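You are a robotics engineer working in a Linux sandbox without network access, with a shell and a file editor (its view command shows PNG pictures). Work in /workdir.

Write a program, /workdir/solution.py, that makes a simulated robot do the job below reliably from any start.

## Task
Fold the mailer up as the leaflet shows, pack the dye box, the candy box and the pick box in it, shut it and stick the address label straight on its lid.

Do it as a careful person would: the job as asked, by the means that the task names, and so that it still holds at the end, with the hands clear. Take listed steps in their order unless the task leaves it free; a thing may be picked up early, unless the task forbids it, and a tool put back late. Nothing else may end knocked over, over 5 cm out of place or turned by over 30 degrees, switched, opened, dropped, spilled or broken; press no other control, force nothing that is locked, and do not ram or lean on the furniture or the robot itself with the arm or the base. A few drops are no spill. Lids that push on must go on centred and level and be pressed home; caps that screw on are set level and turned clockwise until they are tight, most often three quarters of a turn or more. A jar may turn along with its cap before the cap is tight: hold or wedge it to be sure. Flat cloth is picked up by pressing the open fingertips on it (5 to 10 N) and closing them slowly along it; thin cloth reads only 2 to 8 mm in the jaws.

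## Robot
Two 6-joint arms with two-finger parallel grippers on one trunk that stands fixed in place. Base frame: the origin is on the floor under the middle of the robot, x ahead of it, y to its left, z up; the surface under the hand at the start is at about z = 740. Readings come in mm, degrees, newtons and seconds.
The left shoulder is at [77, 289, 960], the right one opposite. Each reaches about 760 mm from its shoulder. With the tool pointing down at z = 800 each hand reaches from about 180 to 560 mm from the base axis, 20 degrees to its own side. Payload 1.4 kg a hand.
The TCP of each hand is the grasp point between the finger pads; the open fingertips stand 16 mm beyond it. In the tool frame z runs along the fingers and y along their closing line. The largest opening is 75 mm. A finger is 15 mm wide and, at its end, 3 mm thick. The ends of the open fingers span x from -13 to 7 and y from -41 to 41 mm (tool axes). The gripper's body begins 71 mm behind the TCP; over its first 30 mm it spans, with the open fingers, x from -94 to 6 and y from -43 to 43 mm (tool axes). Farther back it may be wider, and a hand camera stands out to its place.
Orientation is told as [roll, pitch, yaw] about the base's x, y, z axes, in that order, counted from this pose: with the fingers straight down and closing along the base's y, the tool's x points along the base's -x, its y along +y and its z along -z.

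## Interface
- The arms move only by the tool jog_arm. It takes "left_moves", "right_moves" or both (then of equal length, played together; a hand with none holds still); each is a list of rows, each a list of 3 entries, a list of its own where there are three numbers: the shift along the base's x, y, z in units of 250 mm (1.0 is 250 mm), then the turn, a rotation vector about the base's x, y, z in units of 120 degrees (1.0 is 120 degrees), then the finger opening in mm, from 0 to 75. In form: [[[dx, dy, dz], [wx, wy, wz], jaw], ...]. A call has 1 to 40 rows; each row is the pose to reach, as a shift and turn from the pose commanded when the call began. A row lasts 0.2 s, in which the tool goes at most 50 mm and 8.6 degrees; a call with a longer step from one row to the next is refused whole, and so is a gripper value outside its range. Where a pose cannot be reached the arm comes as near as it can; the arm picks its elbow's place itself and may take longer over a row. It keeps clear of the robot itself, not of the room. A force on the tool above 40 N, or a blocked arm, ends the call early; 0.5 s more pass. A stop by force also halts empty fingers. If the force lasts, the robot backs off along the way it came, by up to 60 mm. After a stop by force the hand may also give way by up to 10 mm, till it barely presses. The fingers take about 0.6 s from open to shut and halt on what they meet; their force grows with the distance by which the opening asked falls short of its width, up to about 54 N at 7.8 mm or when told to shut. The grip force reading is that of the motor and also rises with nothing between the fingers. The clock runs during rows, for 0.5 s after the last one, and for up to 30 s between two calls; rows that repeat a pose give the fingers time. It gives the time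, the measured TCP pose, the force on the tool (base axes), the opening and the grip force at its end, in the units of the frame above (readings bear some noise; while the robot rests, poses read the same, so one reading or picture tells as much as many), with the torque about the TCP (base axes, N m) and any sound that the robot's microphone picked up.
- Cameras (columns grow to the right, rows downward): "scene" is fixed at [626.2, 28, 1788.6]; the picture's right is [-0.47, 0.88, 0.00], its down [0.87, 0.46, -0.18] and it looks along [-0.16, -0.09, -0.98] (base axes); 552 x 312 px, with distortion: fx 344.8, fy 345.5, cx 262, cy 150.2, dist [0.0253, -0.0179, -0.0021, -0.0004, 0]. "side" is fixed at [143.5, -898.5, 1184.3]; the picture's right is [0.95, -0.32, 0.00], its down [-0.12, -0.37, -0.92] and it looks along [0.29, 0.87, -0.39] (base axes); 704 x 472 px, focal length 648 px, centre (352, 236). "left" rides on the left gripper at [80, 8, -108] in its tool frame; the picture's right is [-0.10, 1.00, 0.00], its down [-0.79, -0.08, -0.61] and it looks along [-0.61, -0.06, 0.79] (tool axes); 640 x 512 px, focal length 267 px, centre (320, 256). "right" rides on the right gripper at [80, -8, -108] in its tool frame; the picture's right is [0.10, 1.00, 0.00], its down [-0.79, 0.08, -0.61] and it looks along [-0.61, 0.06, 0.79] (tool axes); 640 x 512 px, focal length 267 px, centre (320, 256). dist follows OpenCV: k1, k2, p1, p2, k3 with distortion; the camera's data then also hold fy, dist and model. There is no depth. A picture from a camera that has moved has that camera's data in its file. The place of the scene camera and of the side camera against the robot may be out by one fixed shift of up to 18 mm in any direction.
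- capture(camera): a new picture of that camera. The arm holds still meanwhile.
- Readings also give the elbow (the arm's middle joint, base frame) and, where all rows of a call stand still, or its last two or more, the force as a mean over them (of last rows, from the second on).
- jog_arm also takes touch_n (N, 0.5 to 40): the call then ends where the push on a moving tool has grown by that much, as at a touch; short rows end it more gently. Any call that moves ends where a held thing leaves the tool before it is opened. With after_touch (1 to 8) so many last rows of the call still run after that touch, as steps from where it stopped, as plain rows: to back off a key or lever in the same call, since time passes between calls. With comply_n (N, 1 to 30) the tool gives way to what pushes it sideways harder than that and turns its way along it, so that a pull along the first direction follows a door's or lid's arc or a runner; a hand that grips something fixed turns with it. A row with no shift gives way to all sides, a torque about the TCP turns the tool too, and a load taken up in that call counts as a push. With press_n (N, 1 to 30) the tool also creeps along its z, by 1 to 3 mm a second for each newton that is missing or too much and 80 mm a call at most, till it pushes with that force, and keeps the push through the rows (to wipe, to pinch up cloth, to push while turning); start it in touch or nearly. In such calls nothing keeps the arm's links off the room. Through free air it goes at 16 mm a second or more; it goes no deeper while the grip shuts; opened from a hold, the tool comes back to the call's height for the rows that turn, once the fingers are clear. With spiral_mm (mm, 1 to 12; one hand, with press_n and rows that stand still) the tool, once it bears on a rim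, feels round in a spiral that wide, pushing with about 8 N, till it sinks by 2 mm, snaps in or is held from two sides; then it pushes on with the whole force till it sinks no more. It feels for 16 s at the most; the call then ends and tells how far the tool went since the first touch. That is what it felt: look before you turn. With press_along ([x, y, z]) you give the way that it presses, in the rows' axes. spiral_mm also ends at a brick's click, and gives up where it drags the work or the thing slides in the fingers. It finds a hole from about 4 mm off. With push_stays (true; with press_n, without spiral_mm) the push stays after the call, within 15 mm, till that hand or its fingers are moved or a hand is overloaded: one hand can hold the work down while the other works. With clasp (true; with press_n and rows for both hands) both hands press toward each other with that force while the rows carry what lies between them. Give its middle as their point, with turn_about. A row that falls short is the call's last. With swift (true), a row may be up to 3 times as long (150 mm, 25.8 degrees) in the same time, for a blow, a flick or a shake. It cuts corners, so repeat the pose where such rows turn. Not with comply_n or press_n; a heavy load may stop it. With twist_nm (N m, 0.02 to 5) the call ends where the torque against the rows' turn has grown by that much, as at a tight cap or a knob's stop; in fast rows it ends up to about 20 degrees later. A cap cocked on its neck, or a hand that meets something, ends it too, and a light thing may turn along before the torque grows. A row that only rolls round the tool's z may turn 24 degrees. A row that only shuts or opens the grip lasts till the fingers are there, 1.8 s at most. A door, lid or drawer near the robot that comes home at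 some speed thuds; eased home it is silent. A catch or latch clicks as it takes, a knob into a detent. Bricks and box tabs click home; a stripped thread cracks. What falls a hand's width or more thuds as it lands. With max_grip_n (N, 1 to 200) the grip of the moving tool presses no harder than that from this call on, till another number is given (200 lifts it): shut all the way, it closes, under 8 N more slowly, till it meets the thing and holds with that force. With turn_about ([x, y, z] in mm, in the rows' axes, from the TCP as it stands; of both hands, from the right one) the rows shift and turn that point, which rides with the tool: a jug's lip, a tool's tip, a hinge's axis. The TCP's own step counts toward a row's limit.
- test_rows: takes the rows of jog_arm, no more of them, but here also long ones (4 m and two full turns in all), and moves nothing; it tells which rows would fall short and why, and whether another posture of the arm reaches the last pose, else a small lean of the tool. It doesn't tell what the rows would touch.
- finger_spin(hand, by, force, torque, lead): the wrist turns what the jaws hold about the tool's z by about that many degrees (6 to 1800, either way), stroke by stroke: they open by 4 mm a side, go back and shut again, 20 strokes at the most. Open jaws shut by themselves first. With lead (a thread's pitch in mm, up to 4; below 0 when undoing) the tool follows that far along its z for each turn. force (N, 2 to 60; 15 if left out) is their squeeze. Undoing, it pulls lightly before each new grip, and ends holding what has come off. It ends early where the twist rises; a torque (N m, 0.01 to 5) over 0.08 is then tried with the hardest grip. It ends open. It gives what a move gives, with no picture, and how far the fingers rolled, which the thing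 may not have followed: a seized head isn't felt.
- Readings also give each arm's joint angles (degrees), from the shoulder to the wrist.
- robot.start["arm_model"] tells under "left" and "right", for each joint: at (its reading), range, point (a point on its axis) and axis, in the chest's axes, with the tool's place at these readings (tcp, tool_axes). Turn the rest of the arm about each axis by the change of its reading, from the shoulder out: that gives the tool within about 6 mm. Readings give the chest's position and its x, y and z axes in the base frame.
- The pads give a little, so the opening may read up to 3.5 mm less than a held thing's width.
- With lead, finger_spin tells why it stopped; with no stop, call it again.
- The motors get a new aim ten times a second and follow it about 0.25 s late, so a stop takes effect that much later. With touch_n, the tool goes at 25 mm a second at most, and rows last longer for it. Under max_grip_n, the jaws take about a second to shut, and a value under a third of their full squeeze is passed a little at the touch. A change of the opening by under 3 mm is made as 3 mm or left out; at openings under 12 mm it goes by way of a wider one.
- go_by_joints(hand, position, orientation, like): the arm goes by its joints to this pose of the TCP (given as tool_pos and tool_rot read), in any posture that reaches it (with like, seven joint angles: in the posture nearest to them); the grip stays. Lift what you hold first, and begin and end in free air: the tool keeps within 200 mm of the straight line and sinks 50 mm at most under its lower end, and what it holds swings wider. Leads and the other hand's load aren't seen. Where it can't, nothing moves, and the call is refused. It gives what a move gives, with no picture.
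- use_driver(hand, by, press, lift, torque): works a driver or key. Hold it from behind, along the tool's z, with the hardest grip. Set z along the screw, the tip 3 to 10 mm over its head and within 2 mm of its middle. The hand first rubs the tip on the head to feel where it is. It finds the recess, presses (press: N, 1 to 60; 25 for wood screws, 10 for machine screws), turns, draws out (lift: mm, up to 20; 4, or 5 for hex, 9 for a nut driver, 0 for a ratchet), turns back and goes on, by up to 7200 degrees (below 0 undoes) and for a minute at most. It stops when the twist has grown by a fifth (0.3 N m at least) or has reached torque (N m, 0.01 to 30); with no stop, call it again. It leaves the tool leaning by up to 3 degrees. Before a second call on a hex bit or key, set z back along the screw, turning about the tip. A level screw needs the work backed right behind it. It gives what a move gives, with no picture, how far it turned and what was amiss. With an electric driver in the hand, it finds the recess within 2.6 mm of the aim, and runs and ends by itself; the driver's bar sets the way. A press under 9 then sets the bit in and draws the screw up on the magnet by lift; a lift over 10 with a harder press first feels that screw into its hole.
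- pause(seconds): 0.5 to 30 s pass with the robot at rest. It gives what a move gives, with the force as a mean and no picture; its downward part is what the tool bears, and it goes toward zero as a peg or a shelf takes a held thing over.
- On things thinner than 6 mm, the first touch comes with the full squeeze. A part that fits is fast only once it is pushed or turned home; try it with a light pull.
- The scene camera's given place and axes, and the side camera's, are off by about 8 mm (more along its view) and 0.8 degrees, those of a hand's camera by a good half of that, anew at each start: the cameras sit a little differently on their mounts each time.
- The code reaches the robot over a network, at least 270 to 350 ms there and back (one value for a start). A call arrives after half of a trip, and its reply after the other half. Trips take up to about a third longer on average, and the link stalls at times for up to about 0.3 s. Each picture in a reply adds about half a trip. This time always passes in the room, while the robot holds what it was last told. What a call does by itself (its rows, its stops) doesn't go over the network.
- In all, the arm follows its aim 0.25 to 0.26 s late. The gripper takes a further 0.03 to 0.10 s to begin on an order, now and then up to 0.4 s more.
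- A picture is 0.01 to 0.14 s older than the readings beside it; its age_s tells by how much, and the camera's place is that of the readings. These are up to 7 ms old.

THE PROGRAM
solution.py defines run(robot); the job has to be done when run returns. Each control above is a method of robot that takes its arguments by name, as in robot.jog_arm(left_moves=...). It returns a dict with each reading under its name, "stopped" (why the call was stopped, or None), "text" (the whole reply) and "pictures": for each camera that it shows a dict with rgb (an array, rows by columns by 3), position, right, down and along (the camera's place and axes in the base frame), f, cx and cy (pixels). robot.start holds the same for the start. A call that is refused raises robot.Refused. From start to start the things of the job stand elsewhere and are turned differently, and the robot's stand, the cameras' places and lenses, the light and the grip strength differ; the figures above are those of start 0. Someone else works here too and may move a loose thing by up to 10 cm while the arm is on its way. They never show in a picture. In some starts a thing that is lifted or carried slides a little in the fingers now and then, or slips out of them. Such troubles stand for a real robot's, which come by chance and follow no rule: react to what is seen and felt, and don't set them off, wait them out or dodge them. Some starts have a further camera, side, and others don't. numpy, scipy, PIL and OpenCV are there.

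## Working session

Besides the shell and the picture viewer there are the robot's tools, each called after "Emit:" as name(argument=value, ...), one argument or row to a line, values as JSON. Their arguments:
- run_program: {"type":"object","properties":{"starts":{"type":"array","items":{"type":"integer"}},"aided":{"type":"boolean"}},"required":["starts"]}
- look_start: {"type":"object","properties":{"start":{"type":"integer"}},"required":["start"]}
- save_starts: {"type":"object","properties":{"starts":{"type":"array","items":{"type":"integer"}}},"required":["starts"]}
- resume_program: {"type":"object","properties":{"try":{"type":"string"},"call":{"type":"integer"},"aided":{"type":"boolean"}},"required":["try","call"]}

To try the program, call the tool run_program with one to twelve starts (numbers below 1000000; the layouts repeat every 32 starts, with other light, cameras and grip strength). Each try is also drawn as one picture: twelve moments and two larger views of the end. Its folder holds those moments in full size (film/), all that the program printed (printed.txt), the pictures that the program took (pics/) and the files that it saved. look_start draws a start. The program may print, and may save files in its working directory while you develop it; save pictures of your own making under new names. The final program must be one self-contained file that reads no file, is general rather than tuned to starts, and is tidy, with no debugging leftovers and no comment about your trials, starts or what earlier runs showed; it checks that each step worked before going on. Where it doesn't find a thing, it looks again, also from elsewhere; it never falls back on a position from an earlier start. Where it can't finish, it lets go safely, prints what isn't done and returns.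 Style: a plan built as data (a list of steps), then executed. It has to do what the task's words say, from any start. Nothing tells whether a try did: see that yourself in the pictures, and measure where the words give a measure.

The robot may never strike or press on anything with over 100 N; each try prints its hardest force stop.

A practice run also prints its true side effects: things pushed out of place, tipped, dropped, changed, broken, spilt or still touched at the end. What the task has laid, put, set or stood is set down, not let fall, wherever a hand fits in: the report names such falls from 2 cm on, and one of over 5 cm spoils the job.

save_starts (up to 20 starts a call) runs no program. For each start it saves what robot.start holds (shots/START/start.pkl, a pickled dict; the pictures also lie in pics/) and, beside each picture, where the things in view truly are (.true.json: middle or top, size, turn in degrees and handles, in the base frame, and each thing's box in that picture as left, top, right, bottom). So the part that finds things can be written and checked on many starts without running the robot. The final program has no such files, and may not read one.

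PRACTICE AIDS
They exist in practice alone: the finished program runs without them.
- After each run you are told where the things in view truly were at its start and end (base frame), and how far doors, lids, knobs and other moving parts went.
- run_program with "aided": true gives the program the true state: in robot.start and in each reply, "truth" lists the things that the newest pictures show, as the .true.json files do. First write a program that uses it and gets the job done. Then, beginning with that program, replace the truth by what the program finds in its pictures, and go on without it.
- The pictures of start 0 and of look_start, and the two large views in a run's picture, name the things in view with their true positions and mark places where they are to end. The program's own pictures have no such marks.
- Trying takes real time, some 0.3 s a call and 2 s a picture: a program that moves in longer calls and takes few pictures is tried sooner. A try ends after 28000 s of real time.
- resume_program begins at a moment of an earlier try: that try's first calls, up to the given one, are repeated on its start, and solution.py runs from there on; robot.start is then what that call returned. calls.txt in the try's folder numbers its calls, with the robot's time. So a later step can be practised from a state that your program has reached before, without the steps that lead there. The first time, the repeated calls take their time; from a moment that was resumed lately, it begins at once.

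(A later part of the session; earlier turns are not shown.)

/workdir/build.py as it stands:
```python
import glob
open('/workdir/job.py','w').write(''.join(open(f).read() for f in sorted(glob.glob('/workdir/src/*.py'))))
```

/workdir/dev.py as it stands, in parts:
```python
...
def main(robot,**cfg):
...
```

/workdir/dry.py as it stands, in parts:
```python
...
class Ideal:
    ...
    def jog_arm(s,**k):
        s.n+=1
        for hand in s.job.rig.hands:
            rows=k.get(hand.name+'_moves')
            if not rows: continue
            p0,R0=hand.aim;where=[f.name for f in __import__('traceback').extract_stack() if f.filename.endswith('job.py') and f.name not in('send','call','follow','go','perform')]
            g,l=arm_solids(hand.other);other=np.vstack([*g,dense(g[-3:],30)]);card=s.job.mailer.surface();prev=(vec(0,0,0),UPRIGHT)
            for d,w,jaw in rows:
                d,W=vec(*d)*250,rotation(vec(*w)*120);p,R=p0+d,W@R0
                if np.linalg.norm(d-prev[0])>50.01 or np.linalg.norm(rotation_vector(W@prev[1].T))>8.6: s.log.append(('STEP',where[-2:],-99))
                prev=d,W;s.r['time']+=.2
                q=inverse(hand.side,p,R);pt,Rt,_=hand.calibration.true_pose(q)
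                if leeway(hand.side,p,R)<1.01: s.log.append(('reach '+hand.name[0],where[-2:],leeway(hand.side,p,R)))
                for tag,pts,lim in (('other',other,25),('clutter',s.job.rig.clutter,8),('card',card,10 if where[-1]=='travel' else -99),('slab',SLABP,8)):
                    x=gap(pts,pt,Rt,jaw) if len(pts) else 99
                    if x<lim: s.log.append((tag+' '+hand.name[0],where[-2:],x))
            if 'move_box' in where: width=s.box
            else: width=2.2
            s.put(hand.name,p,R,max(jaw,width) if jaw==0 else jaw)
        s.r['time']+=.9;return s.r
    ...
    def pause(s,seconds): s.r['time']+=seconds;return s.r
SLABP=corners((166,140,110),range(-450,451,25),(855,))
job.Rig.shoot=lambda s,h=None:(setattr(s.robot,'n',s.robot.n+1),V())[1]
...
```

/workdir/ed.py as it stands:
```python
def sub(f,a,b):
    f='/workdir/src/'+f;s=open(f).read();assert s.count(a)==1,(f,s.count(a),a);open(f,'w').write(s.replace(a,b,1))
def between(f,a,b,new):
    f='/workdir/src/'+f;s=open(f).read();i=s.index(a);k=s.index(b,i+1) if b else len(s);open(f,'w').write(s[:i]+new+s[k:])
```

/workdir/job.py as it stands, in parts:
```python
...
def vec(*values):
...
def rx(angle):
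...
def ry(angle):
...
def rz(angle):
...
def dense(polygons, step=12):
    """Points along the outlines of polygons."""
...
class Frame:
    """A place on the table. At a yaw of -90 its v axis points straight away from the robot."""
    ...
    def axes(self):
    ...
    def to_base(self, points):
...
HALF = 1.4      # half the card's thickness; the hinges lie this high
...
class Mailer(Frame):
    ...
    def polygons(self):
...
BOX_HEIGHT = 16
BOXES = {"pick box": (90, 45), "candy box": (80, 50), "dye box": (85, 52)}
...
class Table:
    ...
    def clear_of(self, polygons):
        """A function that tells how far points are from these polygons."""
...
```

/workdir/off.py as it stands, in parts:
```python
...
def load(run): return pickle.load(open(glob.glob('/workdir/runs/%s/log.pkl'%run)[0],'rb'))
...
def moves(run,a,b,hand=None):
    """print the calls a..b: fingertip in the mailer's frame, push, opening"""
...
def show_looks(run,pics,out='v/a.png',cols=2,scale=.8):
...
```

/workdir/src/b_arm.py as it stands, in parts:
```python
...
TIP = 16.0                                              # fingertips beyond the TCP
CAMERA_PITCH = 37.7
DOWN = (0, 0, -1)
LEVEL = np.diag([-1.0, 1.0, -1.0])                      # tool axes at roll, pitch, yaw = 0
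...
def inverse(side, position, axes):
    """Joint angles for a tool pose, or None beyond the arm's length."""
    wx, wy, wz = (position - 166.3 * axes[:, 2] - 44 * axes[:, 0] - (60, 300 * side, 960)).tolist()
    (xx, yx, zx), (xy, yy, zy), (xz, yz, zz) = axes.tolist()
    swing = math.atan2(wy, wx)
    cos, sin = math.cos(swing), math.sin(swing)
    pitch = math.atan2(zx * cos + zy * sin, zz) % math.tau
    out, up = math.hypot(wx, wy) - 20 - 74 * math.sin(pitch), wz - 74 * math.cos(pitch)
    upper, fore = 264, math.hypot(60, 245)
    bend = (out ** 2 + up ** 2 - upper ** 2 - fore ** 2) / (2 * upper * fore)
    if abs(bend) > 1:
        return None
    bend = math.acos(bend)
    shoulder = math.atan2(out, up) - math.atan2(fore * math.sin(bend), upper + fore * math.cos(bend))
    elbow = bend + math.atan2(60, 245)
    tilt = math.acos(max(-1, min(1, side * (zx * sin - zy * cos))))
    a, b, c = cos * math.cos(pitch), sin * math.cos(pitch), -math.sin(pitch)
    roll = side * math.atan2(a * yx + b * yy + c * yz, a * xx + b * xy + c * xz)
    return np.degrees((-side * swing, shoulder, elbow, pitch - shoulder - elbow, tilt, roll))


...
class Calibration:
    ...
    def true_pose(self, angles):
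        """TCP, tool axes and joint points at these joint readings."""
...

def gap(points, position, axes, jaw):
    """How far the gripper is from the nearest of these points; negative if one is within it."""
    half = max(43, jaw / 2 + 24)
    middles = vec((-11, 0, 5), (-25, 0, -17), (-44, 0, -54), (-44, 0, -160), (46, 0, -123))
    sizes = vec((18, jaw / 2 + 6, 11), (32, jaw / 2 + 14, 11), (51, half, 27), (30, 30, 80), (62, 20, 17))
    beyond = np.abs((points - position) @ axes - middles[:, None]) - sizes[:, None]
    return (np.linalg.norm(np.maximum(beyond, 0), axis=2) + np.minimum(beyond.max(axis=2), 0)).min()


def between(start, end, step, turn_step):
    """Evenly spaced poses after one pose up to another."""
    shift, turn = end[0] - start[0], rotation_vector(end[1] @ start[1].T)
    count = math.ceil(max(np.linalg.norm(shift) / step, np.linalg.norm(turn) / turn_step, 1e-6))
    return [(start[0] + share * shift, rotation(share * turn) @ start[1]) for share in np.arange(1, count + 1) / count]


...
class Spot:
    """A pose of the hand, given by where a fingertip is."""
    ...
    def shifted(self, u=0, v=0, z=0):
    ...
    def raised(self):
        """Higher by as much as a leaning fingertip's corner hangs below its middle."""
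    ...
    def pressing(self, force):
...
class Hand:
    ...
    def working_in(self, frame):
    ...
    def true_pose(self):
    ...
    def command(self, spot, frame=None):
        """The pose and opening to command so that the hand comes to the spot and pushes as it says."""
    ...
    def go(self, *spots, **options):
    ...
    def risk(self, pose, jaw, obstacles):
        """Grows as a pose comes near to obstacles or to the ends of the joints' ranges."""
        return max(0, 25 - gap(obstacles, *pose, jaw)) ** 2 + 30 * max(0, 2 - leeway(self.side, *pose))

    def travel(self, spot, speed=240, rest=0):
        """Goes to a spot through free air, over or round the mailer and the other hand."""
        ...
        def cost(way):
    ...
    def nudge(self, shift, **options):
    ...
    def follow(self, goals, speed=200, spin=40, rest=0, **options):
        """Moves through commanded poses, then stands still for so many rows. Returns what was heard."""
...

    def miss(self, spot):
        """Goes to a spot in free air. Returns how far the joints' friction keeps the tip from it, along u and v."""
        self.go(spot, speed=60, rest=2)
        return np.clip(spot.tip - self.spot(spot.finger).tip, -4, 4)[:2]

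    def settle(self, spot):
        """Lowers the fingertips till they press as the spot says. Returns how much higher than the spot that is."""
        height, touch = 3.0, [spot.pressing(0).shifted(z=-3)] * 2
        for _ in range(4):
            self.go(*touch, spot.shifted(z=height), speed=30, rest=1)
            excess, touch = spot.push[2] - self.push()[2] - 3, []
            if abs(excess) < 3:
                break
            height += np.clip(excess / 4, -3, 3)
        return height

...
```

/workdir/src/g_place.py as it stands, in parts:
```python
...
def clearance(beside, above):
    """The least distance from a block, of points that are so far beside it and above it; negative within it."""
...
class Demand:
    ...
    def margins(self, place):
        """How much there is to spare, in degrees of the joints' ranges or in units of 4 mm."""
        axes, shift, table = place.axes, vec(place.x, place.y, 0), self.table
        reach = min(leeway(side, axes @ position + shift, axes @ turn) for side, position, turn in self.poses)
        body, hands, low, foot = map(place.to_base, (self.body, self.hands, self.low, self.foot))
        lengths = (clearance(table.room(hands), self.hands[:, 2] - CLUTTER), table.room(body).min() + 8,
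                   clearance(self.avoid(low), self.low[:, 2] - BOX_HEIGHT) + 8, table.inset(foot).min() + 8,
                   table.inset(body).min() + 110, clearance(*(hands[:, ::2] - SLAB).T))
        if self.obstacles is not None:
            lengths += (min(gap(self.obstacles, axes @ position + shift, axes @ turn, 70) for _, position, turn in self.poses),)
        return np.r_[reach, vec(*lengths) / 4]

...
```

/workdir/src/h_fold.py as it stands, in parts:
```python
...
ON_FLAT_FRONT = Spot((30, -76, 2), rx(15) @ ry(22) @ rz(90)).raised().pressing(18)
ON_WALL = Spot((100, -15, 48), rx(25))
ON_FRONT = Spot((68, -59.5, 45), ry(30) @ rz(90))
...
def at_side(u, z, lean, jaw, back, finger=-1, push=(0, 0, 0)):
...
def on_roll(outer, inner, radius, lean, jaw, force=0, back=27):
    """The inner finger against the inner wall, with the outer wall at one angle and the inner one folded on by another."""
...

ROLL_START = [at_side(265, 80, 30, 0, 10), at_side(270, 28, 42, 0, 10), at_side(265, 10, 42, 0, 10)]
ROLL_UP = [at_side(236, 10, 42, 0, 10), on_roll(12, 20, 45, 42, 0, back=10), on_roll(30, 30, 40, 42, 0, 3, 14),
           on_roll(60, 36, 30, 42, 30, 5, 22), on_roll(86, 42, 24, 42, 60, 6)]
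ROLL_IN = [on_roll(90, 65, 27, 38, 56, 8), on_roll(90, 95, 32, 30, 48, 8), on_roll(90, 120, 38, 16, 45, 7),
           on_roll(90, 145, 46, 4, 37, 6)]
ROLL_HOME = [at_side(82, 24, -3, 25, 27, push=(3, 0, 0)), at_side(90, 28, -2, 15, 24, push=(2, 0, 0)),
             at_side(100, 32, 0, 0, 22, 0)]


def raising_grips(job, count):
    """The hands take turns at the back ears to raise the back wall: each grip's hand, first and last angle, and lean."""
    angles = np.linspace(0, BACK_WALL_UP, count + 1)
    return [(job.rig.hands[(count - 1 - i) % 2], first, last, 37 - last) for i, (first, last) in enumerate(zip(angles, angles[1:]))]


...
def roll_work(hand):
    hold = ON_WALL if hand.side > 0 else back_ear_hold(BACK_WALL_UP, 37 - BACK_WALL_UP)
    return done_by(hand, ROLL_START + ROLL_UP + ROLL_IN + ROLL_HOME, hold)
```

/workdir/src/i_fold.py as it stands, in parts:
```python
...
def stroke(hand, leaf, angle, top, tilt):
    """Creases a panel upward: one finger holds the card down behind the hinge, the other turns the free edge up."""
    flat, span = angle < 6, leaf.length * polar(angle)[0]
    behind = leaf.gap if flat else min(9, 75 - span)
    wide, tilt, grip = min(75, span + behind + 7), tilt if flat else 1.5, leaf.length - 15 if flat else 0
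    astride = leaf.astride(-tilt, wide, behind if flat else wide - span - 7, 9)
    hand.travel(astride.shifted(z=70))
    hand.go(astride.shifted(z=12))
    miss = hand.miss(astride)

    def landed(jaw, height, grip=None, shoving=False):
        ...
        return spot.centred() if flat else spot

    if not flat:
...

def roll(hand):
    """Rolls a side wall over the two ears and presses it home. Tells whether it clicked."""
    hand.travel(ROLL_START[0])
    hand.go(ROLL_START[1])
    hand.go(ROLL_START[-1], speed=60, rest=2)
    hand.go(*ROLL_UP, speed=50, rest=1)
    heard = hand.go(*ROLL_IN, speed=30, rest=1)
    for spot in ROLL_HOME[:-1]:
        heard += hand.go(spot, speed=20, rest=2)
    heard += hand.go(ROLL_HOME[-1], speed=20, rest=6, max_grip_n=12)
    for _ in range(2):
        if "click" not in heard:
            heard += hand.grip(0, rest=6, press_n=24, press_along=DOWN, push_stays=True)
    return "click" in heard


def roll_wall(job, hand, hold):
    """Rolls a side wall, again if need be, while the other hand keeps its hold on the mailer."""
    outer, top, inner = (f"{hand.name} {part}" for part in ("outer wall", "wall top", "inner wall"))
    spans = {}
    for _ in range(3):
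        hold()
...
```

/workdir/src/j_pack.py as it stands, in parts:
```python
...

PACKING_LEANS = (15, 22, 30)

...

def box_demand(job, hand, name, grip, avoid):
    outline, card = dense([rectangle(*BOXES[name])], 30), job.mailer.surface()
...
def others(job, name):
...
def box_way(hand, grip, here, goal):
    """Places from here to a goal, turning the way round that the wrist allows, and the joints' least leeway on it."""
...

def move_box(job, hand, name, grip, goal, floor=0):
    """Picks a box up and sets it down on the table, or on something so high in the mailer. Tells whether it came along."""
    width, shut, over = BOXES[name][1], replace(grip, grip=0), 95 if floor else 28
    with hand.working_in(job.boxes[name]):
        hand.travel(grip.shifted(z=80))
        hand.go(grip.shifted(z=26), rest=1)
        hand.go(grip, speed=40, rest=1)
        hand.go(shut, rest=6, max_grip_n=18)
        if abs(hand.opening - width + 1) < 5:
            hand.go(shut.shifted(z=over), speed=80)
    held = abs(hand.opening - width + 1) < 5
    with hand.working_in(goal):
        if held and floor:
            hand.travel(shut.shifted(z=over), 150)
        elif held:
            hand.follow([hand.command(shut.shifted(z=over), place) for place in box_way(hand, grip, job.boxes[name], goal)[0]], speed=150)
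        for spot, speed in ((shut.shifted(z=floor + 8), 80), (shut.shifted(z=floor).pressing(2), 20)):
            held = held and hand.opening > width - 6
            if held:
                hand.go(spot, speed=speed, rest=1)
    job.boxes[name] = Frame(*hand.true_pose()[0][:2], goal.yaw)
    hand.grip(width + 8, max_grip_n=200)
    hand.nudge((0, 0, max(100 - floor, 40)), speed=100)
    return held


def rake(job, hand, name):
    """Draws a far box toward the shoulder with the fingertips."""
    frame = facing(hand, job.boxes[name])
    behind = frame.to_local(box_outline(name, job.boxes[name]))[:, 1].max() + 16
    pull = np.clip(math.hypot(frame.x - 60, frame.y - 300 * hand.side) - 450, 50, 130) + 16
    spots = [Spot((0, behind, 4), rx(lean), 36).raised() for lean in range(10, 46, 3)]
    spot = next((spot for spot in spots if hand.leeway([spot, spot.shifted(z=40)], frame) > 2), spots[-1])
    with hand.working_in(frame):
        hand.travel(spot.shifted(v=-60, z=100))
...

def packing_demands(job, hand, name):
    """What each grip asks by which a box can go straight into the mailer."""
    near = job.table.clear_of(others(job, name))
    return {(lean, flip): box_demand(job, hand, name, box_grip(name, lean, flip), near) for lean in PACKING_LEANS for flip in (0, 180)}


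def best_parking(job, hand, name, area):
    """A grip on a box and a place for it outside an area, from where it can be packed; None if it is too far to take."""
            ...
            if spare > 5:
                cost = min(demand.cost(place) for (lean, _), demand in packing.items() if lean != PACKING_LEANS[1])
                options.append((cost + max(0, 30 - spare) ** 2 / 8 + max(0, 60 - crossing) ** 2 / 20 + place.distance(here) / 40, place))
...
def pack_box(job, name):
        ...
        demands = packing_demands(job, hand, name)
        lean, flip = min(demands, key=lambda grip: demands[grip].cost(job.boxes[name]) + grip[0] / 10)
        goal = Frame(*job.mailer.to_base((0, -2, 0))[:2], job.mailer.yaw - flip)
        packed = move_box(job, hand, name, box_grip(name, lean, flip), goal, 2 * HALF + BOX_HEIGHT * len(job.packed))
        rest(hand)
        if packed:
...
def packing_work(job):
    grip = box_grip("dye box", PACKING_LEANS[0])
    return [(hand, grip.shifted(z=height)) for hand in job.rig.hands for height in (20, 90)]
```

```bash
cd /workdir; python3 - <<'E'
from ed import *
between('b_arm.py','def gap(points','def between(','''def gap(points, side, position, axes, jaw):
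    """How far the gripper and the wrist's motor are from the nearest of these points; negative if one is within them."""
    half = max(43, jaw / 2 + 24)
    middles = vec((-11, 0, 5), (-25, 0, -17), (-44, 0, -54), (-44, 0, -160), (46, 0, -123))
    sizes = vec((18, jaw / 2 + 6, 11), (32, jaw / 2 + 14, 11), (51, half, 27), (30, 30, 80), (62, 20, 17))
    wrist = position - axes @ WRIST
    out = np.cross(axes[:, 2], (300 * side - wrist[1], wrist[0] - 60, 0))
    out /= np.linalg.norm(out)
    motor = np.abs((points - wrist - 52 * out) @ np.c_[out, axes[:, 2], np.cross(out, axes[:, 2])]) - (52, 33, 33)
    beyond = np.vstack([motor, *(np.abs((points - position) @ axes - middles[:, None]) - sizes[:, None])])
    return (np.linalg.norm(np.maximum(beyond, 0), axis=1) + np.minimum(beyond.max(axis=1), 0)).min()


''')
sub('b_arm.py','CAMERA_PITCH = 37.7\n','WRIST = vec(44, 0, 166.3)                               # the TCP from the wrist, in tool axes\nCAMERA_PITCH = 37.7\n')
sub('b_arm.py','(position - 166.3 * axes[:, 2] - 44 * axes[:, 0] - (60, 300 * side, 960))','(position - axes @ WRIST - (60, 300 * side, 960))')
sub('b_arm.py','gap(obstacles, *pose, jaw)','gap(obstacles, self.side, *pose, jaw)')
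sub('g_place.py','min(gap(self.obstacles, axes @ position + shift, axes @ turn, 70) for _, position, turn in self.poses)','min(gap(self.obstacles, side, axes @ position + shift, axes @ turn, 70) for side, position, turn in self.poses)')
between('b_arm.py','    def miss(self, spot):','    def settle(','''    def miss(self, spot, speed=60):
        """Goes to a spot in free air. Returns how far the joints' friction keeps the tip from it."""
        self.go(spot, speed=speed, rest=2)
        return np.clip(spot.tip - self.spot(spot.finger).tip, -7, 7)

''')
sub('i_fold.py','miss = hand.miss(astride)\n','miss = np.clip(hand.miss(astride)[:2], -4, 4)\n')

# the new roll
between('h_fold.py','ROLL_START = ','def raising_grips','''ROLL_START = [at_side(265, 80, 30, 0, 10), at_side(270, 28, 42, 0, 10), at_side(265, 10, 42, 0, 10)]
ROLL_UP = [at_side(236, 10, 42, 0, 10), on_roll(12, 20, 45, 42, 0, back=10), on_roll(30, 30, 40, 42, 0, 3, 14),
           on_roll(60, 36, 34, 42, 0, 4, 18), on_roll(80, 42, 34, 42, 0, 5, 22)]
ROLL_BACK = [on_roll(55, 34, 34, 42, 0, 0, 18), on_roll(26, 26, 30, 42, 0, 0, 14), on_roll(24, 24, 13, 42, 0, 0, 14)]
ROLL_TOP = [on_roll(55, 26, 13, 42, 30, 3, 22), on_roll(86, 26, 13, 42, 60, 5)]
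ROLL_IN = [at_side(88, 89, 40, 56, 27, push=(-6, 0, -2)), at_side(72, 83, 36, 50, 27, push=(-3, 0, -3)),
           on_roll(90, 95, 32, 30, 48, 5), on_roll(90, 120, 38, 16, 45, 5), on_roll(90, 145, 46, 4, 37, 4)]
ROLL_HOME = [at_side(82, 24, -3, 25, 27, push=(3, 0, 0)), at_side(89, 28, -3, 16, 24, push=(2, 0, 0))]
ON_ROLLED = at_side(100, 32, -4, 0, 22, 0)


''')
sub('h_fold.py','ROLL_START + ROLL_UP + ROLL_IN + ROLL_HOME, hold','ROLL_START + ROLL_UP + ROLL_BACK[-1:] + ROLL_TOP + ROLL_IN[::2] + ROLL_HOME + [ON_ROLLED], hold')
between('i_fold.py','def roll(hand):','def roll_wall','''def roll(hand):
    """Rolls a side wall over the two ears, breaking the crease on its top first. Tells whether it clicked."""
    hand.travel(ROLL_START[0])
    hand.go(ROLL_START[1])
    hand.go(ROLL_START[2], speed=60, rest=2)
    hand.go(*ROLL_UP, speed=60, rest=1)
    hand.go(*ROLL_BACK, speed=80, rest=1)
    hand.go(*ROLL_TOP, speed=60, rest=1)
    heard = hand.go(ROLL_IN[0], speed=30, rest=1) + hand.go(*ROLL_IN[1:], speed=30, rest=1)
    for spot in ROLL_HOME:
        heard += hand.go(spot, speed=20, rest=1)
    for grip, sinking in ((20, ((2, 10), (4, 20), (8, 24), (10, 28))), (40, ((4, 20), (8, 26), (12, 30)))):
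        heard += hand.go(ON_ROLLED, speed=20, rest=6, max_grip_n=grip)
        for depth, force in sinking:
            if "click" in heard:
                return True
            heard += hand.go(ON_ROLLED.shifted(z=-depth).pressing(force), speed=20, rest=3)
    return "click" in heard


''')

# packing
between('j_pack.py','PACKING_LEANS = ','def box_demand','''PACKING_LEAN = 27      # this keeps the hand clear of the front wall and the wrist clear of the lid


def box_grip(name, lean, flip=0, offset=0):
    """The open fingers round a box, in the box's frame."""
    return Spot(rz(flip) @ (offset, 0, 4.5), rz(flip) @ ry(lean) @ rz(90), BOXES[name][1] + 20).raised()


def packing_grip(name, flip=0):
    return box_grip(name, PACKING_LEAN, flip, 10)


''')
between('j_pack.py','def move_box(','def rake(','''def move_box(job, hand, name, grip, goal, floor=0):
    """Picks a box up and sets it down on the table, or on something so high in the mailer. Tells whether it came along."""
    width, shut, over = BOXES[name][1], replace(grip, grip=0), 100 if floor else 28

    def held():
        return abs(hand.opening - width + 1) < 5

    with hand.working_in(job.boxes[name]):
        hand.travel(grip.shifted(z=80))
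        miss = hand.miss(grip.shifted(z=20), 120)
        hand.go(grip.shifted(*miss), speed=40, rest=1)
        hand.go(shut.shifted(*miss), rest=6, max_grip_n=18)
        taken = grip.tip - hand.spot().tip
        if held():
            hand.go(shut.shifted(z=over), speed=80)
    with hand.working_in(goal):
        shut = shut.shifted(*-taken)
        if held() and floor:
            back = -np.sign(grip.tip[0])
            hand.travel(shut.shifted(u=-8 * back, z=over), 150)
        elif held():
            hand.follow([hand.command(shut.shifted(z=over), place) for place in box_way(hand, grip, job.boxes[name], goal)[0]], speed=150)
        if held():
            miss = hand.miss(shut.shifted(z=floor + 10))
        if held():
            hand.go(shut.shifted(*miss).shifted(z=floor).pressing(2), speed=20, rest=1)
    came = held()
    job.boxes[name] = Frame(*hand.true_pose()[0][:2], goal.yaw)
    hand.grip(width + 10, max_grip_n=200)
    hand.nudge((0, 0, max(100 - floor, 40)) + (job.mailer.axes @ (0, -15, 0) if floor else np.zeros(3)), speed=100)
    return came


''')
between('j_pack.py','def packing_demands','def best_parking','''def packing_demands(job, hand, name):
    """What each of the two grips asks by which a box can go straight into the mailer."""
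    near = job.table.clear_of(others(job, name))
    return {flip: box_demand(job, hand, name, packing_grip(name, flip), near) for flip in (0, 180)}


''')
sub('j_pack.py','min(demand.cost(place) for (lean, _), demand in packing.items() if lean != PACKING_LEANS[1])','min(demand.cost(place) for demand in packing.values())')
sub('j_pack.py','''        lean, flip = min(demands, key=lambda grip: demands[grip].cost(job.boxes[name]) + grip[0] / 10)
        goal = Frame(*job.mailer.to_base((0, -2, 0))[:2], job.mailer.yaw - flip)
        packed = move_box(job, hand, name, box_grip(name, lean, flip), goal, 2 * HALF + BOX_HEIGHT * len(job.packed))
''','''        flip = min(demands, key=lambda each: demands[each].cost(job.boxes[name]))
        goal = Frame(*job.mailer.to_base((0, 2, 0))[:2], job.mailer.yaw + 90 * hand.side - flip)
        packed = move_box(job, hand, name, packing_grip(name, flip), goal, 2 * HALF + BOX_HEIGHT * len(job.packed))
''')
sub('j_pack.py','''    grip = box_grip("dye box", PACKING_LEANS[0])
    return [(hand, grip.shifted(z=height)) for hand in job.rig.hands for height in (20, 90)]''','''    return [(hand, Spot((0, -8, height), rx(PACKING_LEAN), 60)) for hand in job.rig.hands for height in (20, 100)]''')
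sub('j_pack.py','''            back = -np.sign(grip.tip[0])
            hand.travel(shut.shifted(u=-8 * back, z=over), 150)''','''            hand.travel(shut.shifted(u=grip.tip[0], z=over), 150)''')
s=open('dry.py').read()
s=s.replace("x=gap(pts,pt,Rt,jaw) if len(pts) else 99","x=gap(pts,hand.side,pt,Rt,jaw) if len(pts) else 99")
s=s.replace("            if 'move_box' in where:","""                x=wgap(dense(s.job.mailer.polygons(),10),hand.side,pt,Rt)
                if x<15: s.log.append(('WRIST '+hand.name[0],where[-2:],x))
            if 'move_box' in where:""")
s=s.replace("SLABP=corners","""def wgap(points,side,position,axes):
    wrist=position-axes@WRIST;out=np.cross(axes[:,2],(300*side-wrist[1],wrist[0]-60,0));out/=np.linalg.norm(out)
    l=(points-wrist)@out;r=np.linalg.norm(points-wrist-l[:,None]*out,axis=1)
    return clearance(np.abs(l-52)-52,r-34)
SLABP=corners""")
open('dry.py','w').write(s)
E
python3 build.py; (timeout 550 python3 dry.py 25 28 > v/d1.txt 2>&1 &  timeout 550 python3 dry.py 18 2 > v/d2.txt 2>&1; wait); cat v/d1.txt v/d2.txt
```

```text
== 25 calls 514 time 1039 cpu 41
  12 M387,-30,-90 WRIST r fold_left_wall/take_wall 7; WRIST r take_wall/pinch 7; WRIST l fold_left_wall/grip 12; WRIST l fold_left_wall/nudge 9; card l rest/travel 5; WRIST r roll_wall/<lambda> 9; WRIST l roll_wall/roll 11; WRIST l leave/grip 11; WRIST r fold_left_wall/carry 3; WRIST r release_wall/grip 9
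  17 M387,-30,-90 WRIST r held_by_front/take_wall 14; WRIST r take_wall/pinch 14
  20 M387,-30,-90 clutter r take_label 3
  21 M387,-30,-90 slab r stick_label 5; other r stick_label 11
== 28 calls 554 time 1115 cpu 45
  12 M397,-75,-99 WRIST r fold_left_wall/take_wall 10; WRIST r take_wall/pinch 10; WRIST l fold_left_wall/grip 9; WRIST l fold_left_wall/nudge 6; card l rest/travel 4; WRIST r fold_left_wall/carry -2; WRIST r roll_wall/<lambda> 7; WRIST l roll_wall/roll 12; WRIST l leave/grip 12; WRIST r release_wall/grip 10
  16 M397,-75,-99 WRIST l held_by_front/take_wall 15; WRIST l take_wall/pinch 15
  18 M397,-75,-99 WRIST l held_by_front/take_wall 15; WRIST l take_wall/pinch 15; WRIST l release_wall/grip 12
  20 M397,-75,-99 clutter r take_label -9
  21 M397,-75,-99 other r stick_label 11
== 18 calls 575 time 1130 cpu 46
  12 M396,-38,-90 WRIST r fold_left_wall/take_wall 8; WRIST r take_wall/pinch 8; WRIST l fold_left_wall/grip 11; WRIST l fold_left_wall/nudge 9; card l rest/travel 4; WRIST r roll_wall/<lambda> 10; WRIST l roll_wall/roll 10; WRIST l leave/grip 10; WRIST r release_wall/grip 10
  17 M396,-38,-90 WRIST r held_by_front/take_wall 14; WRIST r take_wall/pinch 14
  20 M396,-38,-90 clutter r take_label -2
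  21 M396,-38,-90 other r stick_label 11
== 2 calls 569 time 1145 cpu 51
  1 M363,-41,-87 clutter l move_box/miss 4; clutter l park_box/move_box 4; clutter r park_box/move_box 1
  12 M400,-94,-102 WRIST r fold_left_wall/take_wall 7; WRIST r take_wall/pinch 7; WRIST l fold_left_wall/nudge 15; card l rest/travel -3; WRIST r fold_left_wall/carry 1; WRIST r roll_wall/<lambda> 6; WRIST r release_wall/grip 11
  14 M400,-94,-102 WRIST l move_box/miss 13; WRIST l pack_box/move_box 14
  15 M400,-94,-102 WRIST l move_box/miss 15; WRIST l pack_box/move_box 13; WRIST l move_box/grip 13
  16 M400,-94,-102 WRIST l held_by_front/take_wall 14; WRIST l take_wall/pinch 14
  18 M400,-94,-102 WRIST l held_by_front/take_wall 14; WRIST l take_wall/pinch 14; WRIST l release_wall/grip 11
  20 M400,-94,-102 clutter r take_label -4
  21 M400,-94,-102 other r stick_label 11
```

```bash
cd /workdir; python3 - <<'E'
from ed import *
sub('h_fold.py','ON_WALL = Spot((100, -15, 48), rx(25))','ON_WALL = Spot((100, -18, 48), rx(29))')
E
python3 build.py; cat > solution.py <<'E'
import sys; sys.path.insert(0,'/workdir')
import dev
def run(robot): dev.main(robot,override=True,attempts=1,verbose=True)
E
```

```text
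(no output)
```

Emit:
resume_program(
  try="114_start18",
  call=406,
  aided=true,
)

```text
start 18: the program ran to its end; ended at 1217 s after 184 calls; force stops 0; side effects: none; picture: runs/120_start18/film.png
truly, at the start (base frame, mm): mailer middle [354.0, -52.0, 741.0], turned -74.0 degrees; dye box middle [370.0, 246.0, 748.0], turned -12.0 degrees; mailer inside top [357.0, -51.0, 743.0], turned -74.0 degrees; candy box middle [491.0, 242.0, 748.0], turned -127.0 degrees; pick box middle [468.0, -352.0, 748.0], turned 160.0 degrees; address label middle [573.0, -320.0, 815.0], turned -86.0 degrees; mailer left outer wall middle [315.0, 81.0, 741.0], turned to -0.0 degrees (shut 90.0, open 0.0); mailer left wall top middle [305.0, 118.0, 741.0], turned to 0.0 degrees (shut 90.0, open 0.0); mailer left inner wall middle [294.0, 154.0, 741.0], turned to 0.0 degrees (shut 90.0, open 0.0); mailer left back ear middle [408.0, 95.0, 741.0], turned to 0.0 degrees (shut 90.0, open 0.0); mailer left front ear middle [230.0, 43.0, 741.0], turned to -0.0 degrees (shut 90.0, open 0.0); mailer back wall middle [444.0, -27.0, 741.0], turned to -0.0 degrees (shut 90.0, open 0.0); mailer front wall middle [263.0, -78.0, 741.0], turned to 0.0 degrees (shut 90.0, open 0.0); mailer left lid wing middle [500.0, 112.0, 741.0], turned to 0.0 degrees (shut 90.0, open 0.0); mailer lid middle [533.0, -1.0, 741.0], turned to -0.0 degrees (shut 90.0, open 0.0); mailer right outer wall middle [392.0, -186.0, 741.0], turned to -0.0 degrees (shut 90.0, open 0.0)
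truly, at the end (base frame, mm): mailer middle [396.0, -34.0, 741.0], turned -88.0 degrees; dye box middle [363.0, -34.0, 805.0], turned -178.0 degrees; mailer inside top [400.0, -34.0, 743.0], turned -88.0 degrees; candy box middle [398.0, -31.0, 767.0], turned -178.0 degrees; pick box middle [396.0, -35.0, 751.0], turned -179.0 degrees; address label middle [573.0, -320.0, 815.0], turned -86.0 degrees; fresh egg middle [318.0, 406.0, 772.0], turned -90.0 degrees; fresh egg middle [390.0, 406.0, 772.0], turned -90.0 degrees; fresh egg middle [318.0, 468.0, 772.0], turned -90.0 degrees; pulp tray middle [354.0, 468.0, 749.0], turned -90.0 degrees; mailer right lid wing middle [430.0, -126.0, 869.0], turned to 87.9 degrees (shut 90.0, open 0.0); mailer right wall top middle [399.0, -134.0, 812.0], turned to 80.5 degrees (shut 90.0, open 0.0); fresh egg middle [318.0, 530.0, 772.0], turned -90.0 degrees; fresh egg middle [390.0, 530.0, 772.0], turned -90.0 degrees; mailer right outer wall middle [399.0, -138.0, 777.0], turned to 89.7 degrees (shut 90.0, open 0.0); mailer right inner wall middle [398.0, -130.0, 778.0], turned to 98.9 degrees (shut 90.0, open 0.0)
truly, parts that move: mailer left outer wall turns from 90 (shut) to 0 (open) degrees: -0 at the start, -0 to 90.4 on the way, 89.7 at the end; mailer left wall top turns from 90 (shut) to 0 (open) degrees: 0 at the start, 0 to 98.2 on the way, 80.5 at the end; mailer left inner wall turns from 90 (shut) to 0 (open) degrees: 0 at the start, 0 to 109.2 on the way, 98.8 at the end; mailer left back ear turns from 90 (shut) to 0 (open) degrees: 0 at the start, 0 to 98.4 on the way, 89.5 at the end; mailer left front ear turns from 90 (shut) to 0 (open) degrees: -0 at the start, -0 to 90.1 on the way, 89.5 at the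 end; mailer back wall turns from 90 (shut) to 0 (open) degrees: -0 at the start, -0 to 90.7 on the way, 90.6 at the end; mailer front wall turns from 90 (shut) to 0 (open) degrees: 0 at the start, 0 to 90.4 on the way, 90.4 at the end; mailer left lid wing turns from 90 (shut) to 0 (open) degrees: 0 at the start, 0 to 161.9 on the way, 89.3 at the end
resumed 114_start18_11_406_829.6.pkl dt 0.4
   look 0 n 411 share 0.69 
11 fold_right_wall n428 t876 M 388,-39,-97 d-4,-4,1 LBE=98
   look 1 n 430 share 0.58 
   look 2 n 443 share 0.60 
   look 3 n 468 share 0.38 LOW 80/nan LWT -0/79 LIW 5/nan
   look 3 n 468 share 0.44 LOW 90/nan LWT 31/79 LIW 96/nan
12 fold_left_wall n487 t994 M 393,-34,-90 d-5,3,-2 LWT=79 RIW=100 RWT=80 ROW=90 LFE=76
   look 4 n 489 share 0.46 
13 pack_box n503 t1030 M 393,-35,-89 d-4,-3,-0 
   look 6 n 505 share 0.71 
14 pack_box n519 t1069 M 395,-35,-88 d-2,-3,1 LIW=99 LBE=90 LOW=90 LFE=90
   look 8 n 521 share 0.65 
15 pack_box n535 t1108 M 395,-36,-88 d-2,-4,1 
   look 10 n 537 share 0.62 L -2/-0
   look 11 n 544 share 0.58 L -1/-0 RLW 2/0
   look 12 n 552 share 0.53 L -0/-0 RLW 8/88
16 fold_wing n556 t1156 M 394,-36,-88 d-4,-5,-0 RLW=88
   look 13 n 558 share 0.52 L 1/-0
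   look 14 n 565 share 0.59 L 1/-0 LLW 3/1
   look 15 n 573 share 0.36 L 1/-0 LLW 11/nan
   look 15 n 573 share 0.36 L 1/-0 LLW 11/nan
   look 16 n 575 share 0.23 L 6/-0 LLW 92/nan
Could not fold the left wing: the mailer is not to be found
   n 577 ['fold_wing:2048', 'look:1141']
FAILED 17 n 588 RuntimeError('step') []
end M 392,-35,-89 d-4,-1,-1 LIW=99 LBE=90 LWT=80 LOW=90 RIW=99 RWT=80 ROW=90 RBE=90 RFE=90 LFE=90 BW=91 FW=90 RLW=88 real 628
```

```bash
cd /workdir; python3 -c "
from off import *
moves('120_start18',431,487,'left')
moves('120_start18',490,536)
"; grep -i "fall\|fell\|drop" runs/120_start18/*.txt | head
```

```text
431 880 travel:402  l tip [96.1 32.3 21.8] jaw 2.0 push [ 1. -4. -1.] F [-3.  1. 14.]  
432 881 take_wall:1748  l tip [96.1 32.5 21.8] jaw 2.0 push [ 1. -4. -0.] F [-2.  0. 14.]  
433 883 take_wall:1749  l tip [96.1 32.5 21.9] jaw 2.0 push [ 0. -5. -0.] F [-1.  0. 14.]  
434 885 pinch:458  l tip [95.7 32.5 21.7] jaw 2.0 push [ 1. -5.  0.] F [-3.  0. 15.]  
435 886 take_wall:1751  l tip [95.7 32.6 21.7] jaw 2.0 push [ 1. -5.  0.] F [-2.  0. 14.]  
436 888 grip:405  l tip [96.5 34.7 19.9] jaw 20.0 push [  1. -12.   9.] F [-0.  1.  4.]  
437 889 anchor:479  l tip [96.9 35.9 20.9] jaw 20.0 push [ 0. -1. -0.] F [-0. -0.  2.]  
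438 891 nudge:408  l tip [93.7 36.4 87.7] jaw 20.0 push [ 1. -7.  6.] F [ 1.  1. -2.]  
439 894 travel:402  l tip [ 365.5 -114.5  199.9] jaw 20.0 push [-0.  2.  1.] F [-0. -0.  2.]  
440 896 carry:1274  l tip [ 366.1 -112.4  199.3] jaw 20.0 push [-0.  1.  2.] F [-1. -0.  1.]  
441 897 <lambda>:1776  l tip [ 366.  -112.4  199.2] jaw 20.0 push [-0.  1.  3.] F [ 0. -1.  1.]  
442 900 travel:402  l tip [ 115.5 -127.2  169.1] jaw 0.0 push [-0.  2. -2.] F [ 0. -0.  1.]  
444 903 travel:402  l tip [270.4 -16.5  77.1] jaw 0.0 push [-1. -4.  4.] F [-2.  0.  0.]  
445 904 roll:1706  l tip [272.7 -25.8  26.2] jaw 0.0 push [-3.  2. -1.] F [-3. -0.  1.]  
446 905 roll:1707  l tip [265.8 -21.7  10.2] jaw 0.0 push [-2.  1. -2.] F [-2.  1.  1.]  
447 911 roll:1708  l tip [ 96.7 -28.9 105.5] jaw 0.0 push [-4.  4. -2.] F [ 2.  0. -0.]  
448 914 roll:1709  l tip [184.3 -21.7  40.9] jaw 0.0 push [-1.  0. -0.] F [-0.  0.  2.]  
449 916 roll:1710  l tip [122.7 -16.6  72.7] jaw 59.9 push [0. 1. 1.] F [ 0.  1. -0.]  
450 918 roll:1711  l tip [108.1 -16.2  71.7] jaw 55.7 push [-4.  2. -1.] F [-0.  5. -2.]  
451 921 roll:1711  l tip [ 86.3 -16.4  34.6] jaw 37.0 push [ 6. -4.  0.] F [-2.  1.  2.]  
452 922 roll:1713  l tip [ 90.4 -15.5  27.7] jaw 25.1 push [ 5. -3. -1.] F [-3.  1.  3.]  
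453 924 roll:1713  l tip [ 93.8 -14.7  29.7] jaw 16.7 push [ 4. -5.  3.] F [-4.  1.  0.]  
454 926 roll:1715  l tip [ 97.4 -16.3  32.5] jaw 9.1 push [ 1. -2.  2.] F [-4.  4.  0.]  
455 928 roll:1719  l tip [ 97.1 -17.8  28.5] jaw 9.2 push [ 2. -3. -4.] F [-1.  2.  7.]  
456 930 roll:1719  l tip [ 98.1 -18.6  26.8] jaw 9.2 push [  1.  -2. -16.] F [-3.  4. 23.]  
457 932 roll:1719  l tip [ 99.6 -22.1  22.4] jaw 9.2 push [  1.  -1. -21.] F [-2.  2. 28.]  
458 934 roll:1719  l tip [100.2 -22.9  20.3] jaw 9.2 push [  0.   0. -26.] F [-2.  3. 33.]  
459 938 roll:1715  l tip [ 96.7 -16.7  31.5] jaw 9.0 push [ 2. -3.  4.] F [ 3. -1. -1.]  
460 940 roll:1719  l tip [ 96.9 -19.9  26.6] jaw 9.1 push [  2.  -2. -16.] F [-3.  4. 22.]  
461 942 roll:1719  l tip [ 98.3 -22.1  21.8] jaw 9.1 push [  1.  -1. -22.] F [-3.  4. 27.]  
462 944 roll:1719  l tip [ 99.7 -23.8  19.6] jaw 9.2 push [ -0.   2. -32.] F [-3.  6. 38.]  
463 946 grip:405  l tip [103.5 -35.6   4.8] jaw 36.1 push [ 0. -2. -5.] F [2. 2. 7.]  
464 948 nudge:408  l tip [ 96.  -57.6  64.4] jaw 36.3 push [ 2. -6. 10.] F [ 3. -0. -4.]  
465 949 anchor:479  l tip [ 95.9 -56.3  64.2] jaw 36.3 push [ 0. -1.  1.] F [ 0. -0. -0.]  
466 950 <lambda>:1776  l tip [ 95.8 -55.9  64.3] jaw 36.1 push [ 0. -1.  1.] F [ 0. -0. -0.]  
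467 952 travel:402  l tip [ 132.7 -111.8  170.8] jaw 0.0 push [-1.  4. -5.] F [ 2. -2.  1.]  
469 956 travel:402  l tip [268.9 -18.1  80.1] jaw 0.0 push [-3. -1. -3.] F [-3. -1.  0.]  
470 957 roll:1706  l tip [275.1 -24.7  26.5] jaw 0.0 push [-8.  4. -7.] F [-2. -1.  1.]  
471 958 roll:1707  l tip [267.8 -19.9   9.6] jaw 0.0 push [-4.  1. -4.] F [-0.  1.  2.]  
472 964 roll:1708  l tip [ 95.4 -25.5 106.7] jaw 0.0 push [-0.  1. -0.] F [ 2. -0.  0.]  
473 967 roll:1709  l tip [185.  -21.1  41.6] jaw 0.0 push [-5.  2. -4.] F [0. 0. 2.]  
474 969 roll:1710  l tip [122.4 -17.3  73.1] jaw 60.1 push [0. 1. 1.] F [ 2. -1. -1.]  
475 971 roll:1711  l tip [103.5 -18.4  74.3] jaw 56.0 push [2. 0. 2.] F [-1.  0. -2.]  
476 974 roll:1711  l tip [ 96.  -20.2  31.1] jaw 37.2 push [ 2. -1. -1.] F [-2.  3.  1.] click, click 
477 976 roll:1713  l tip [101.  -19.3  24.8] jaw 25.2 push [ 2. -1. -0.] F [-2.  2.  2.]  
478 977 roll:1713  l tip [101.9 -18.   29.5] jaw 16.2 push [ 0. -1. -2.] F [-4.  3.  1.]  
479 979 roll:1715  l tip [100.6 -15.9  33.8] jaw 9.5 push [ 0. -2. -1.] F [-4.  4.  0.]  
480 982 grip:405  l tip [100.9 -15.6  34.1] jaw 35.6 push [ 0. -2. -1.] F [0. 0. 0.]  
481 983 nudge:408  l tip [ 93.2 -45.3  92.9] jaw 35.6 push [ 1. -3.  7.] F [ 1. -1. -2.]  
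482 984 anchor:479  l tip [ 93.7 -45.7  92.6] jaw 35.6 push [-0.  0.  0.] F [-0.  1. -0.]  
483 987 travel:402  l tip [382.5 -47.6 199.3] jaw 35.6 push [-1. -4.  1.] F [-3. -0. -2.]  
484 989 carry:1274  l tip [383.2 -53.6 200.4] jaw 35.6 push [-0. -0. -1.] F [-3. -0. -2.]  
485 991 grip:405  l tip [383.2 -53.5 200.5] jaw 35.6 push [-0. -1. -2.] F [-2.  0. -2.]  
486 992 nudge:408  l tip [383.2 -53.5 200.5] jaw 35.6 push [-0. -1. -2.] F [-2.  0. -1.]  
487 994 travel:402  l tip [383.1 -53.4 200.6] jaw 35.6 push [-0. -1. -2.] F [-1.  1. -1.]  
490 999 travel:402  r tip [303.8 -60.  199.5] jaw 0.0 push [-1. -4.  0.] F [-2.  0. -0.]  
491 1002 travel:402  r tip [348.7  78.7  98.3] jaw 75.0 push [-1. -2.  2.] F [-7.  2.  0.]  
493 1004 travel:402  r tip [343.1  37.4  82.4] jaw 65.0 push [0. 3. 3.] F [ 4. -0. -1.]  
494 1006 miss:442  r tip [344.8  43.4  27. ] jaw 65.0 push [-0.  1. -1.] F [-1. -0.  2.]  
495 1008 move_box:1843  r tip [343.3  44.4   7.6] jaw 65.0 push [-0.  2. -3.] F [-2.  0.  2.]  
496 1011 move_box:1844  r tip [342.6  45.8   7.4] jaw 44.0 push [ 0.  1. -1.] F [-2.  1.  0.]  
497 1013 move_box:1847  r tip [345.6  48.2 105.7] jaw 44.0 push [-1. -5.  7.] F [ 0.  0. -2.]  
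498 1019 travel:402  r tip [  2.7 -23.5 106.8] jaw 44.0 push [-2.  5. -5.] F [ 0. -1.  1.]  
499 1022 miss:442  r tip [-0.6 -8.1 21. ] jaw 44.0 push [-1.  2. -3.] F [-1. -0.  2.]  
500 1024 move_box:1857  r tip [ 1.2 -8.5  9.5] jaw 44.0 push [-1.  3. -6.] F [-1.  1.  2.]  
501 1025 grip:405  r tip [ 1.3 -8.7  8.4] jaw 54.9 push [-1.  1. -3.] F [-2. -0.  2.]  
502 1027 nudge:408  r tip [ -2.6 -20.5 100.6] jaw 54.9 push [ 3. -5. 10.] F [ 1. -0. -1.]  
503 1030 travel:402  r tip [301.5 -64.9 198.8] jaw 54.9 push [-0. -2.  3.] F [-3.  1. -2.]  
504 1033 travel:402  l tip [  62.6 -110.5  168.7] jaw 0.0 push [-0.  0.  2.] F [-2.  4. -1.] r tip [303.  -66.7 199.3] jaw 54.9 push [-1. -1.  2.] F [-3.  0. -1.]  
506 1036 travel:402  l tip [376.9 -51.1 199.8] jaw 0.0 push [-0. -2.  0.] F [-4. -1. -1.]  
507 1038 travel:402  l tip [286.8 123.5  97.9] jaw 75.0 push [-0. -0.  1.] F [-4.  1. -0.]  
509 1041 travel:402  l tip [295.8  76.5  81.7] jaw 70.0 push [-2.  4.  2.] F [ 2. -1. -1.]  
510 1043 miss:442  l tip [293.5  82.9  27.8] jaw 70.0 push [-1.  3. -6.] F [-1. -0.  3.]  
511 1044 move_box:1843  l tip [292.9  85.6   6. ] jaw 70.0 push [-1.  2. -4.] F [-4.  0.  1.]  
512 1048 move_box:1844  l tip [292.6  87.7   6.4] jaw 49.4 push [-1.  2. -3.] F [-1. -0.  2.]  
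513 1050 move_box:1847  l tip [294.   89.4 103.3] jaw 49.4 push [ 1. -6. 10.] F [ 1. -0. -2.]  
514 1056 travel:402  l tip [  5.3 -22.9 106.1] jaw 49.4 push [-2.  4. -4.] F [-0.  1.  1.]  
515 1059 miss:442  l tip [ 0.4 -9.6 35.6] jaw 49.4 push [-0.  1. -2.] F [-1. -0.  1.]  
516 1061 move_box:1857  l tip [ 3.1 -7.9 24.8] jaw 49.4 push [-1.  2. -4.] F [-4.  4.  4.]  
517 1064 grip:405  l tip [ 2.1 -8.3 25.5] jaw 60.3 push [-1.  2. -5.] F [0. 0. 1.]  
518 1065 nudge:408  l tip [ -3.8 -21.8 100.1] jaw 60.3 push [ 3. -3.  6.] F [ 2. -1. -2.]  
519 1069 travel:402  l tip [376.5 -52.7 198.8] jaw 60.3 push [-1. -2.  3.] F [-4. -1. -2.]  
520 1072 travel:402  l tip [  60.6 -111.1  167.8] jaw 0.0 push [ 0. -0.  4.] F [-1.  1. -0.]  
522 1074 travel:402  l tip [378.4 -48.5 200. ] jaw 0.0 push [-1. -3. -0.] F [-2. -0. -1.]  
523 1076 travel:402  l tip [319.3 -60.5 102. ] jaw 75.0 push [-0.  1. -8.] F [0. 0. 2.]  
525 1081 travel:402  l tip [307.4 -82.6  87.2] jaw 72.0 push [ 2. -1.  0.] F [-2.  2. -0.]  
526 1083 miss:442  l tip [308.1 -85.3  26.9] jaw 72.0 push [ 1.  1. -1.] F [-1.  1.  1.]  
527 1084 move_box:1843  l tip [310.  -81.6   6.8] jaw 72.0 push [1. 0. 1.] F [0. 0. 1.]  
528 1088 move_box:1844  l tip [311.3 -80.9   7. ] jaw 52.4 push [0. 0. 1.] F [ 1. -0.  1.]  
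529 1090 move_box:1847  l tip [308.8 -80.2 105.1] jaw 52.4 push [-1. -2.  8.] F [-0.  0. -2.]  
530 1096 travel:402  l tip [ -5.1 -17.1 108.2] jaw 52.4 push [ 1.  0. -1.] F [-4.  5. -0.]  
531 1098 miss:442  l tip [ 0.4 -7.5 53.7] jaw 51.9 push [-2.  2. -4.] F [-0.  1.  2.]  
532 1100 move_box:1857  l tip [ 0.7 -7.9 43.6] jaw 51.7 push [ -3.   4. -10.] F [-3.  3.  8.]  
533 1103 grip:405  l tip [ 1.2 -6.1 45.2] jaw 61.6 push [ -3.   4. -12.] F [0. 1. 1.]  
534 1104 nudge:408  l tip [ -5.2 -21.2  99.5] jaw 61.6 push [ 2. -4.  6.] F [ 0.  0. -2.]  
535 1108 travel:402  l tip [376.1 -50.1 197.4] jaw 61.6 push [-1. -2.  6.] F [-4. -0. -1.]  
536 1111 travel:402  l tip [  61.  -112.7  170.1] jaw 0.0 push [-1.  2. -3.] F [-2.  3. -0.]  
```

```bash
cd /workdir; python3 -c "
from off import *
show_looks('120_start18',[3,6,8,10,12,15,16,19],cols=4,scale=.7)
L=load('120_start18');print([(i,p['n'],p['cam']) for i,p in enumerate(L['pics'])])
for i,p in enumerate(L['pics']):
  print(i,[(t['name'],t['centre'],t['yaw']) for t in p['truth'] if t['name'] in('dye box','mailer')])
"
```

```text
[(0, 411, 'right'), (1, 430, 'right'), (2, 443, 'left'), (3, 468, 'left'), (4, 489, 'right'), (5, 492, 'right'), (6, 505, 'left'), (7, 508, 'left'), (8, 521, 'left'), (9, 524, 'left'), (10, 537, 'left'), (11, 544, 'right'), (12, 552, 'right'), (13, 558, 'right'), (14, 565, 'left'), (15, 573, 'left'), (16, 575, 'left'), (17, 577, 'left'), (18, 578, 'scene'), (19, 589, 'scene'), (20, 590, 'side')]
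0 [('mailer', [392.0, -35.0, 742.0], -98.0), ('dye box', [302.0, 287.0, 748.0], -90.0)]
1 [('mailer', [394.0, -34.0, 742.0], -97.0), ('dye box', [302.0, 287.0, 748.0], -90.0)]
2 [('mailer', [400.0, -36.0, 742.0], -90.0), ('dye box', [302.0, 287.0, 748.0], -90.0)]
3 [('mailer', [398.0, -37.0, 742.0], -88.0), ('dye box', [302.0, 287.0, 748.0], -90.0)]
4 [('mailer', [397.0, -32.0, 741.0], -89.0), ('dye box', [302.0, 287.0, 748.0], -90.0)]
5 [('mailer', [397.0, -32.0, 741.0], -89.0), ('dye box', [302.0, 287.0, 748.0], -90.0)]
6 [('mailer', [397.0, -32.0, 741.0], -89.0), ('dye box', [302.0, 287.0, 748.0], -90.0)]
7 [('mailer', [397.0, -32.0, 741.0], -89.0), ('dye box', [302.0, 287.0, 748.0], -90.0)]
8 [('mailer', [397.0, -32.0, 741.0], -89.0), ('dye box', [302.0, 287.0, 748.0], -90.0)]
9 [('mailer', [397.0, -32.0, 741.0], -89.0), ('dye box', [302.0, 287.0, 748.0], -90.0)]
10 [('mailer', [397.0, -32.0, 741.0], -89.0), ('dye box', [358.0, -31.0, 807.0], -179.0)]
11 [('mailer', [396.0, -32.0, 741.0], -89.0), ('dye box', [358.0, -32.0, 806.0], -179.0)]
12 [('mailer', [398.0, -31.0, 742.0], -88.0), ('dye box', [362.0, -31.0, 806.0], -178.0)]
13 [('mailer', [398.0, -31.0, 741.0], -88.0), ('dye box', [362.0, -31.0, 806.0], -178.0)]
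14 [('mailer', [395.0, -32.0, 741.0], -89.0), ('dye box', [360.0, -31.0, 805.0], -179.0)]
15 [('mailer', [396.0, -32.0, 741.0], -89.0), ('dye box', [363.0, -32.0, 805.0], -179.0)]
16 [('mailer', [396.0, -32.0, 741.0], -89.0), ('dye box', [363.0, -32.0, 805.0], -179.0)]
17 [('mailer', [396.0, -32.0, 741.0], -89.0), ('dye box', [363.0, -32.0, 805.0], -179.0)]
18 [('mailer', [396.0, -32.0, 741.0], -89.0), ('dye box', [363.0, -32.0, 805.0], -179.0)]
19 [('mailer', [396.0, -34.0, 741.0], -88.0), ('dye box', [363.0, -34.0, 805.0], -178.0)]
20 [('mailer', [396.0, -34.0, 741.0], -88.0), ('dye box', [363.0, -34.0, 805.0], -178.0)]
```

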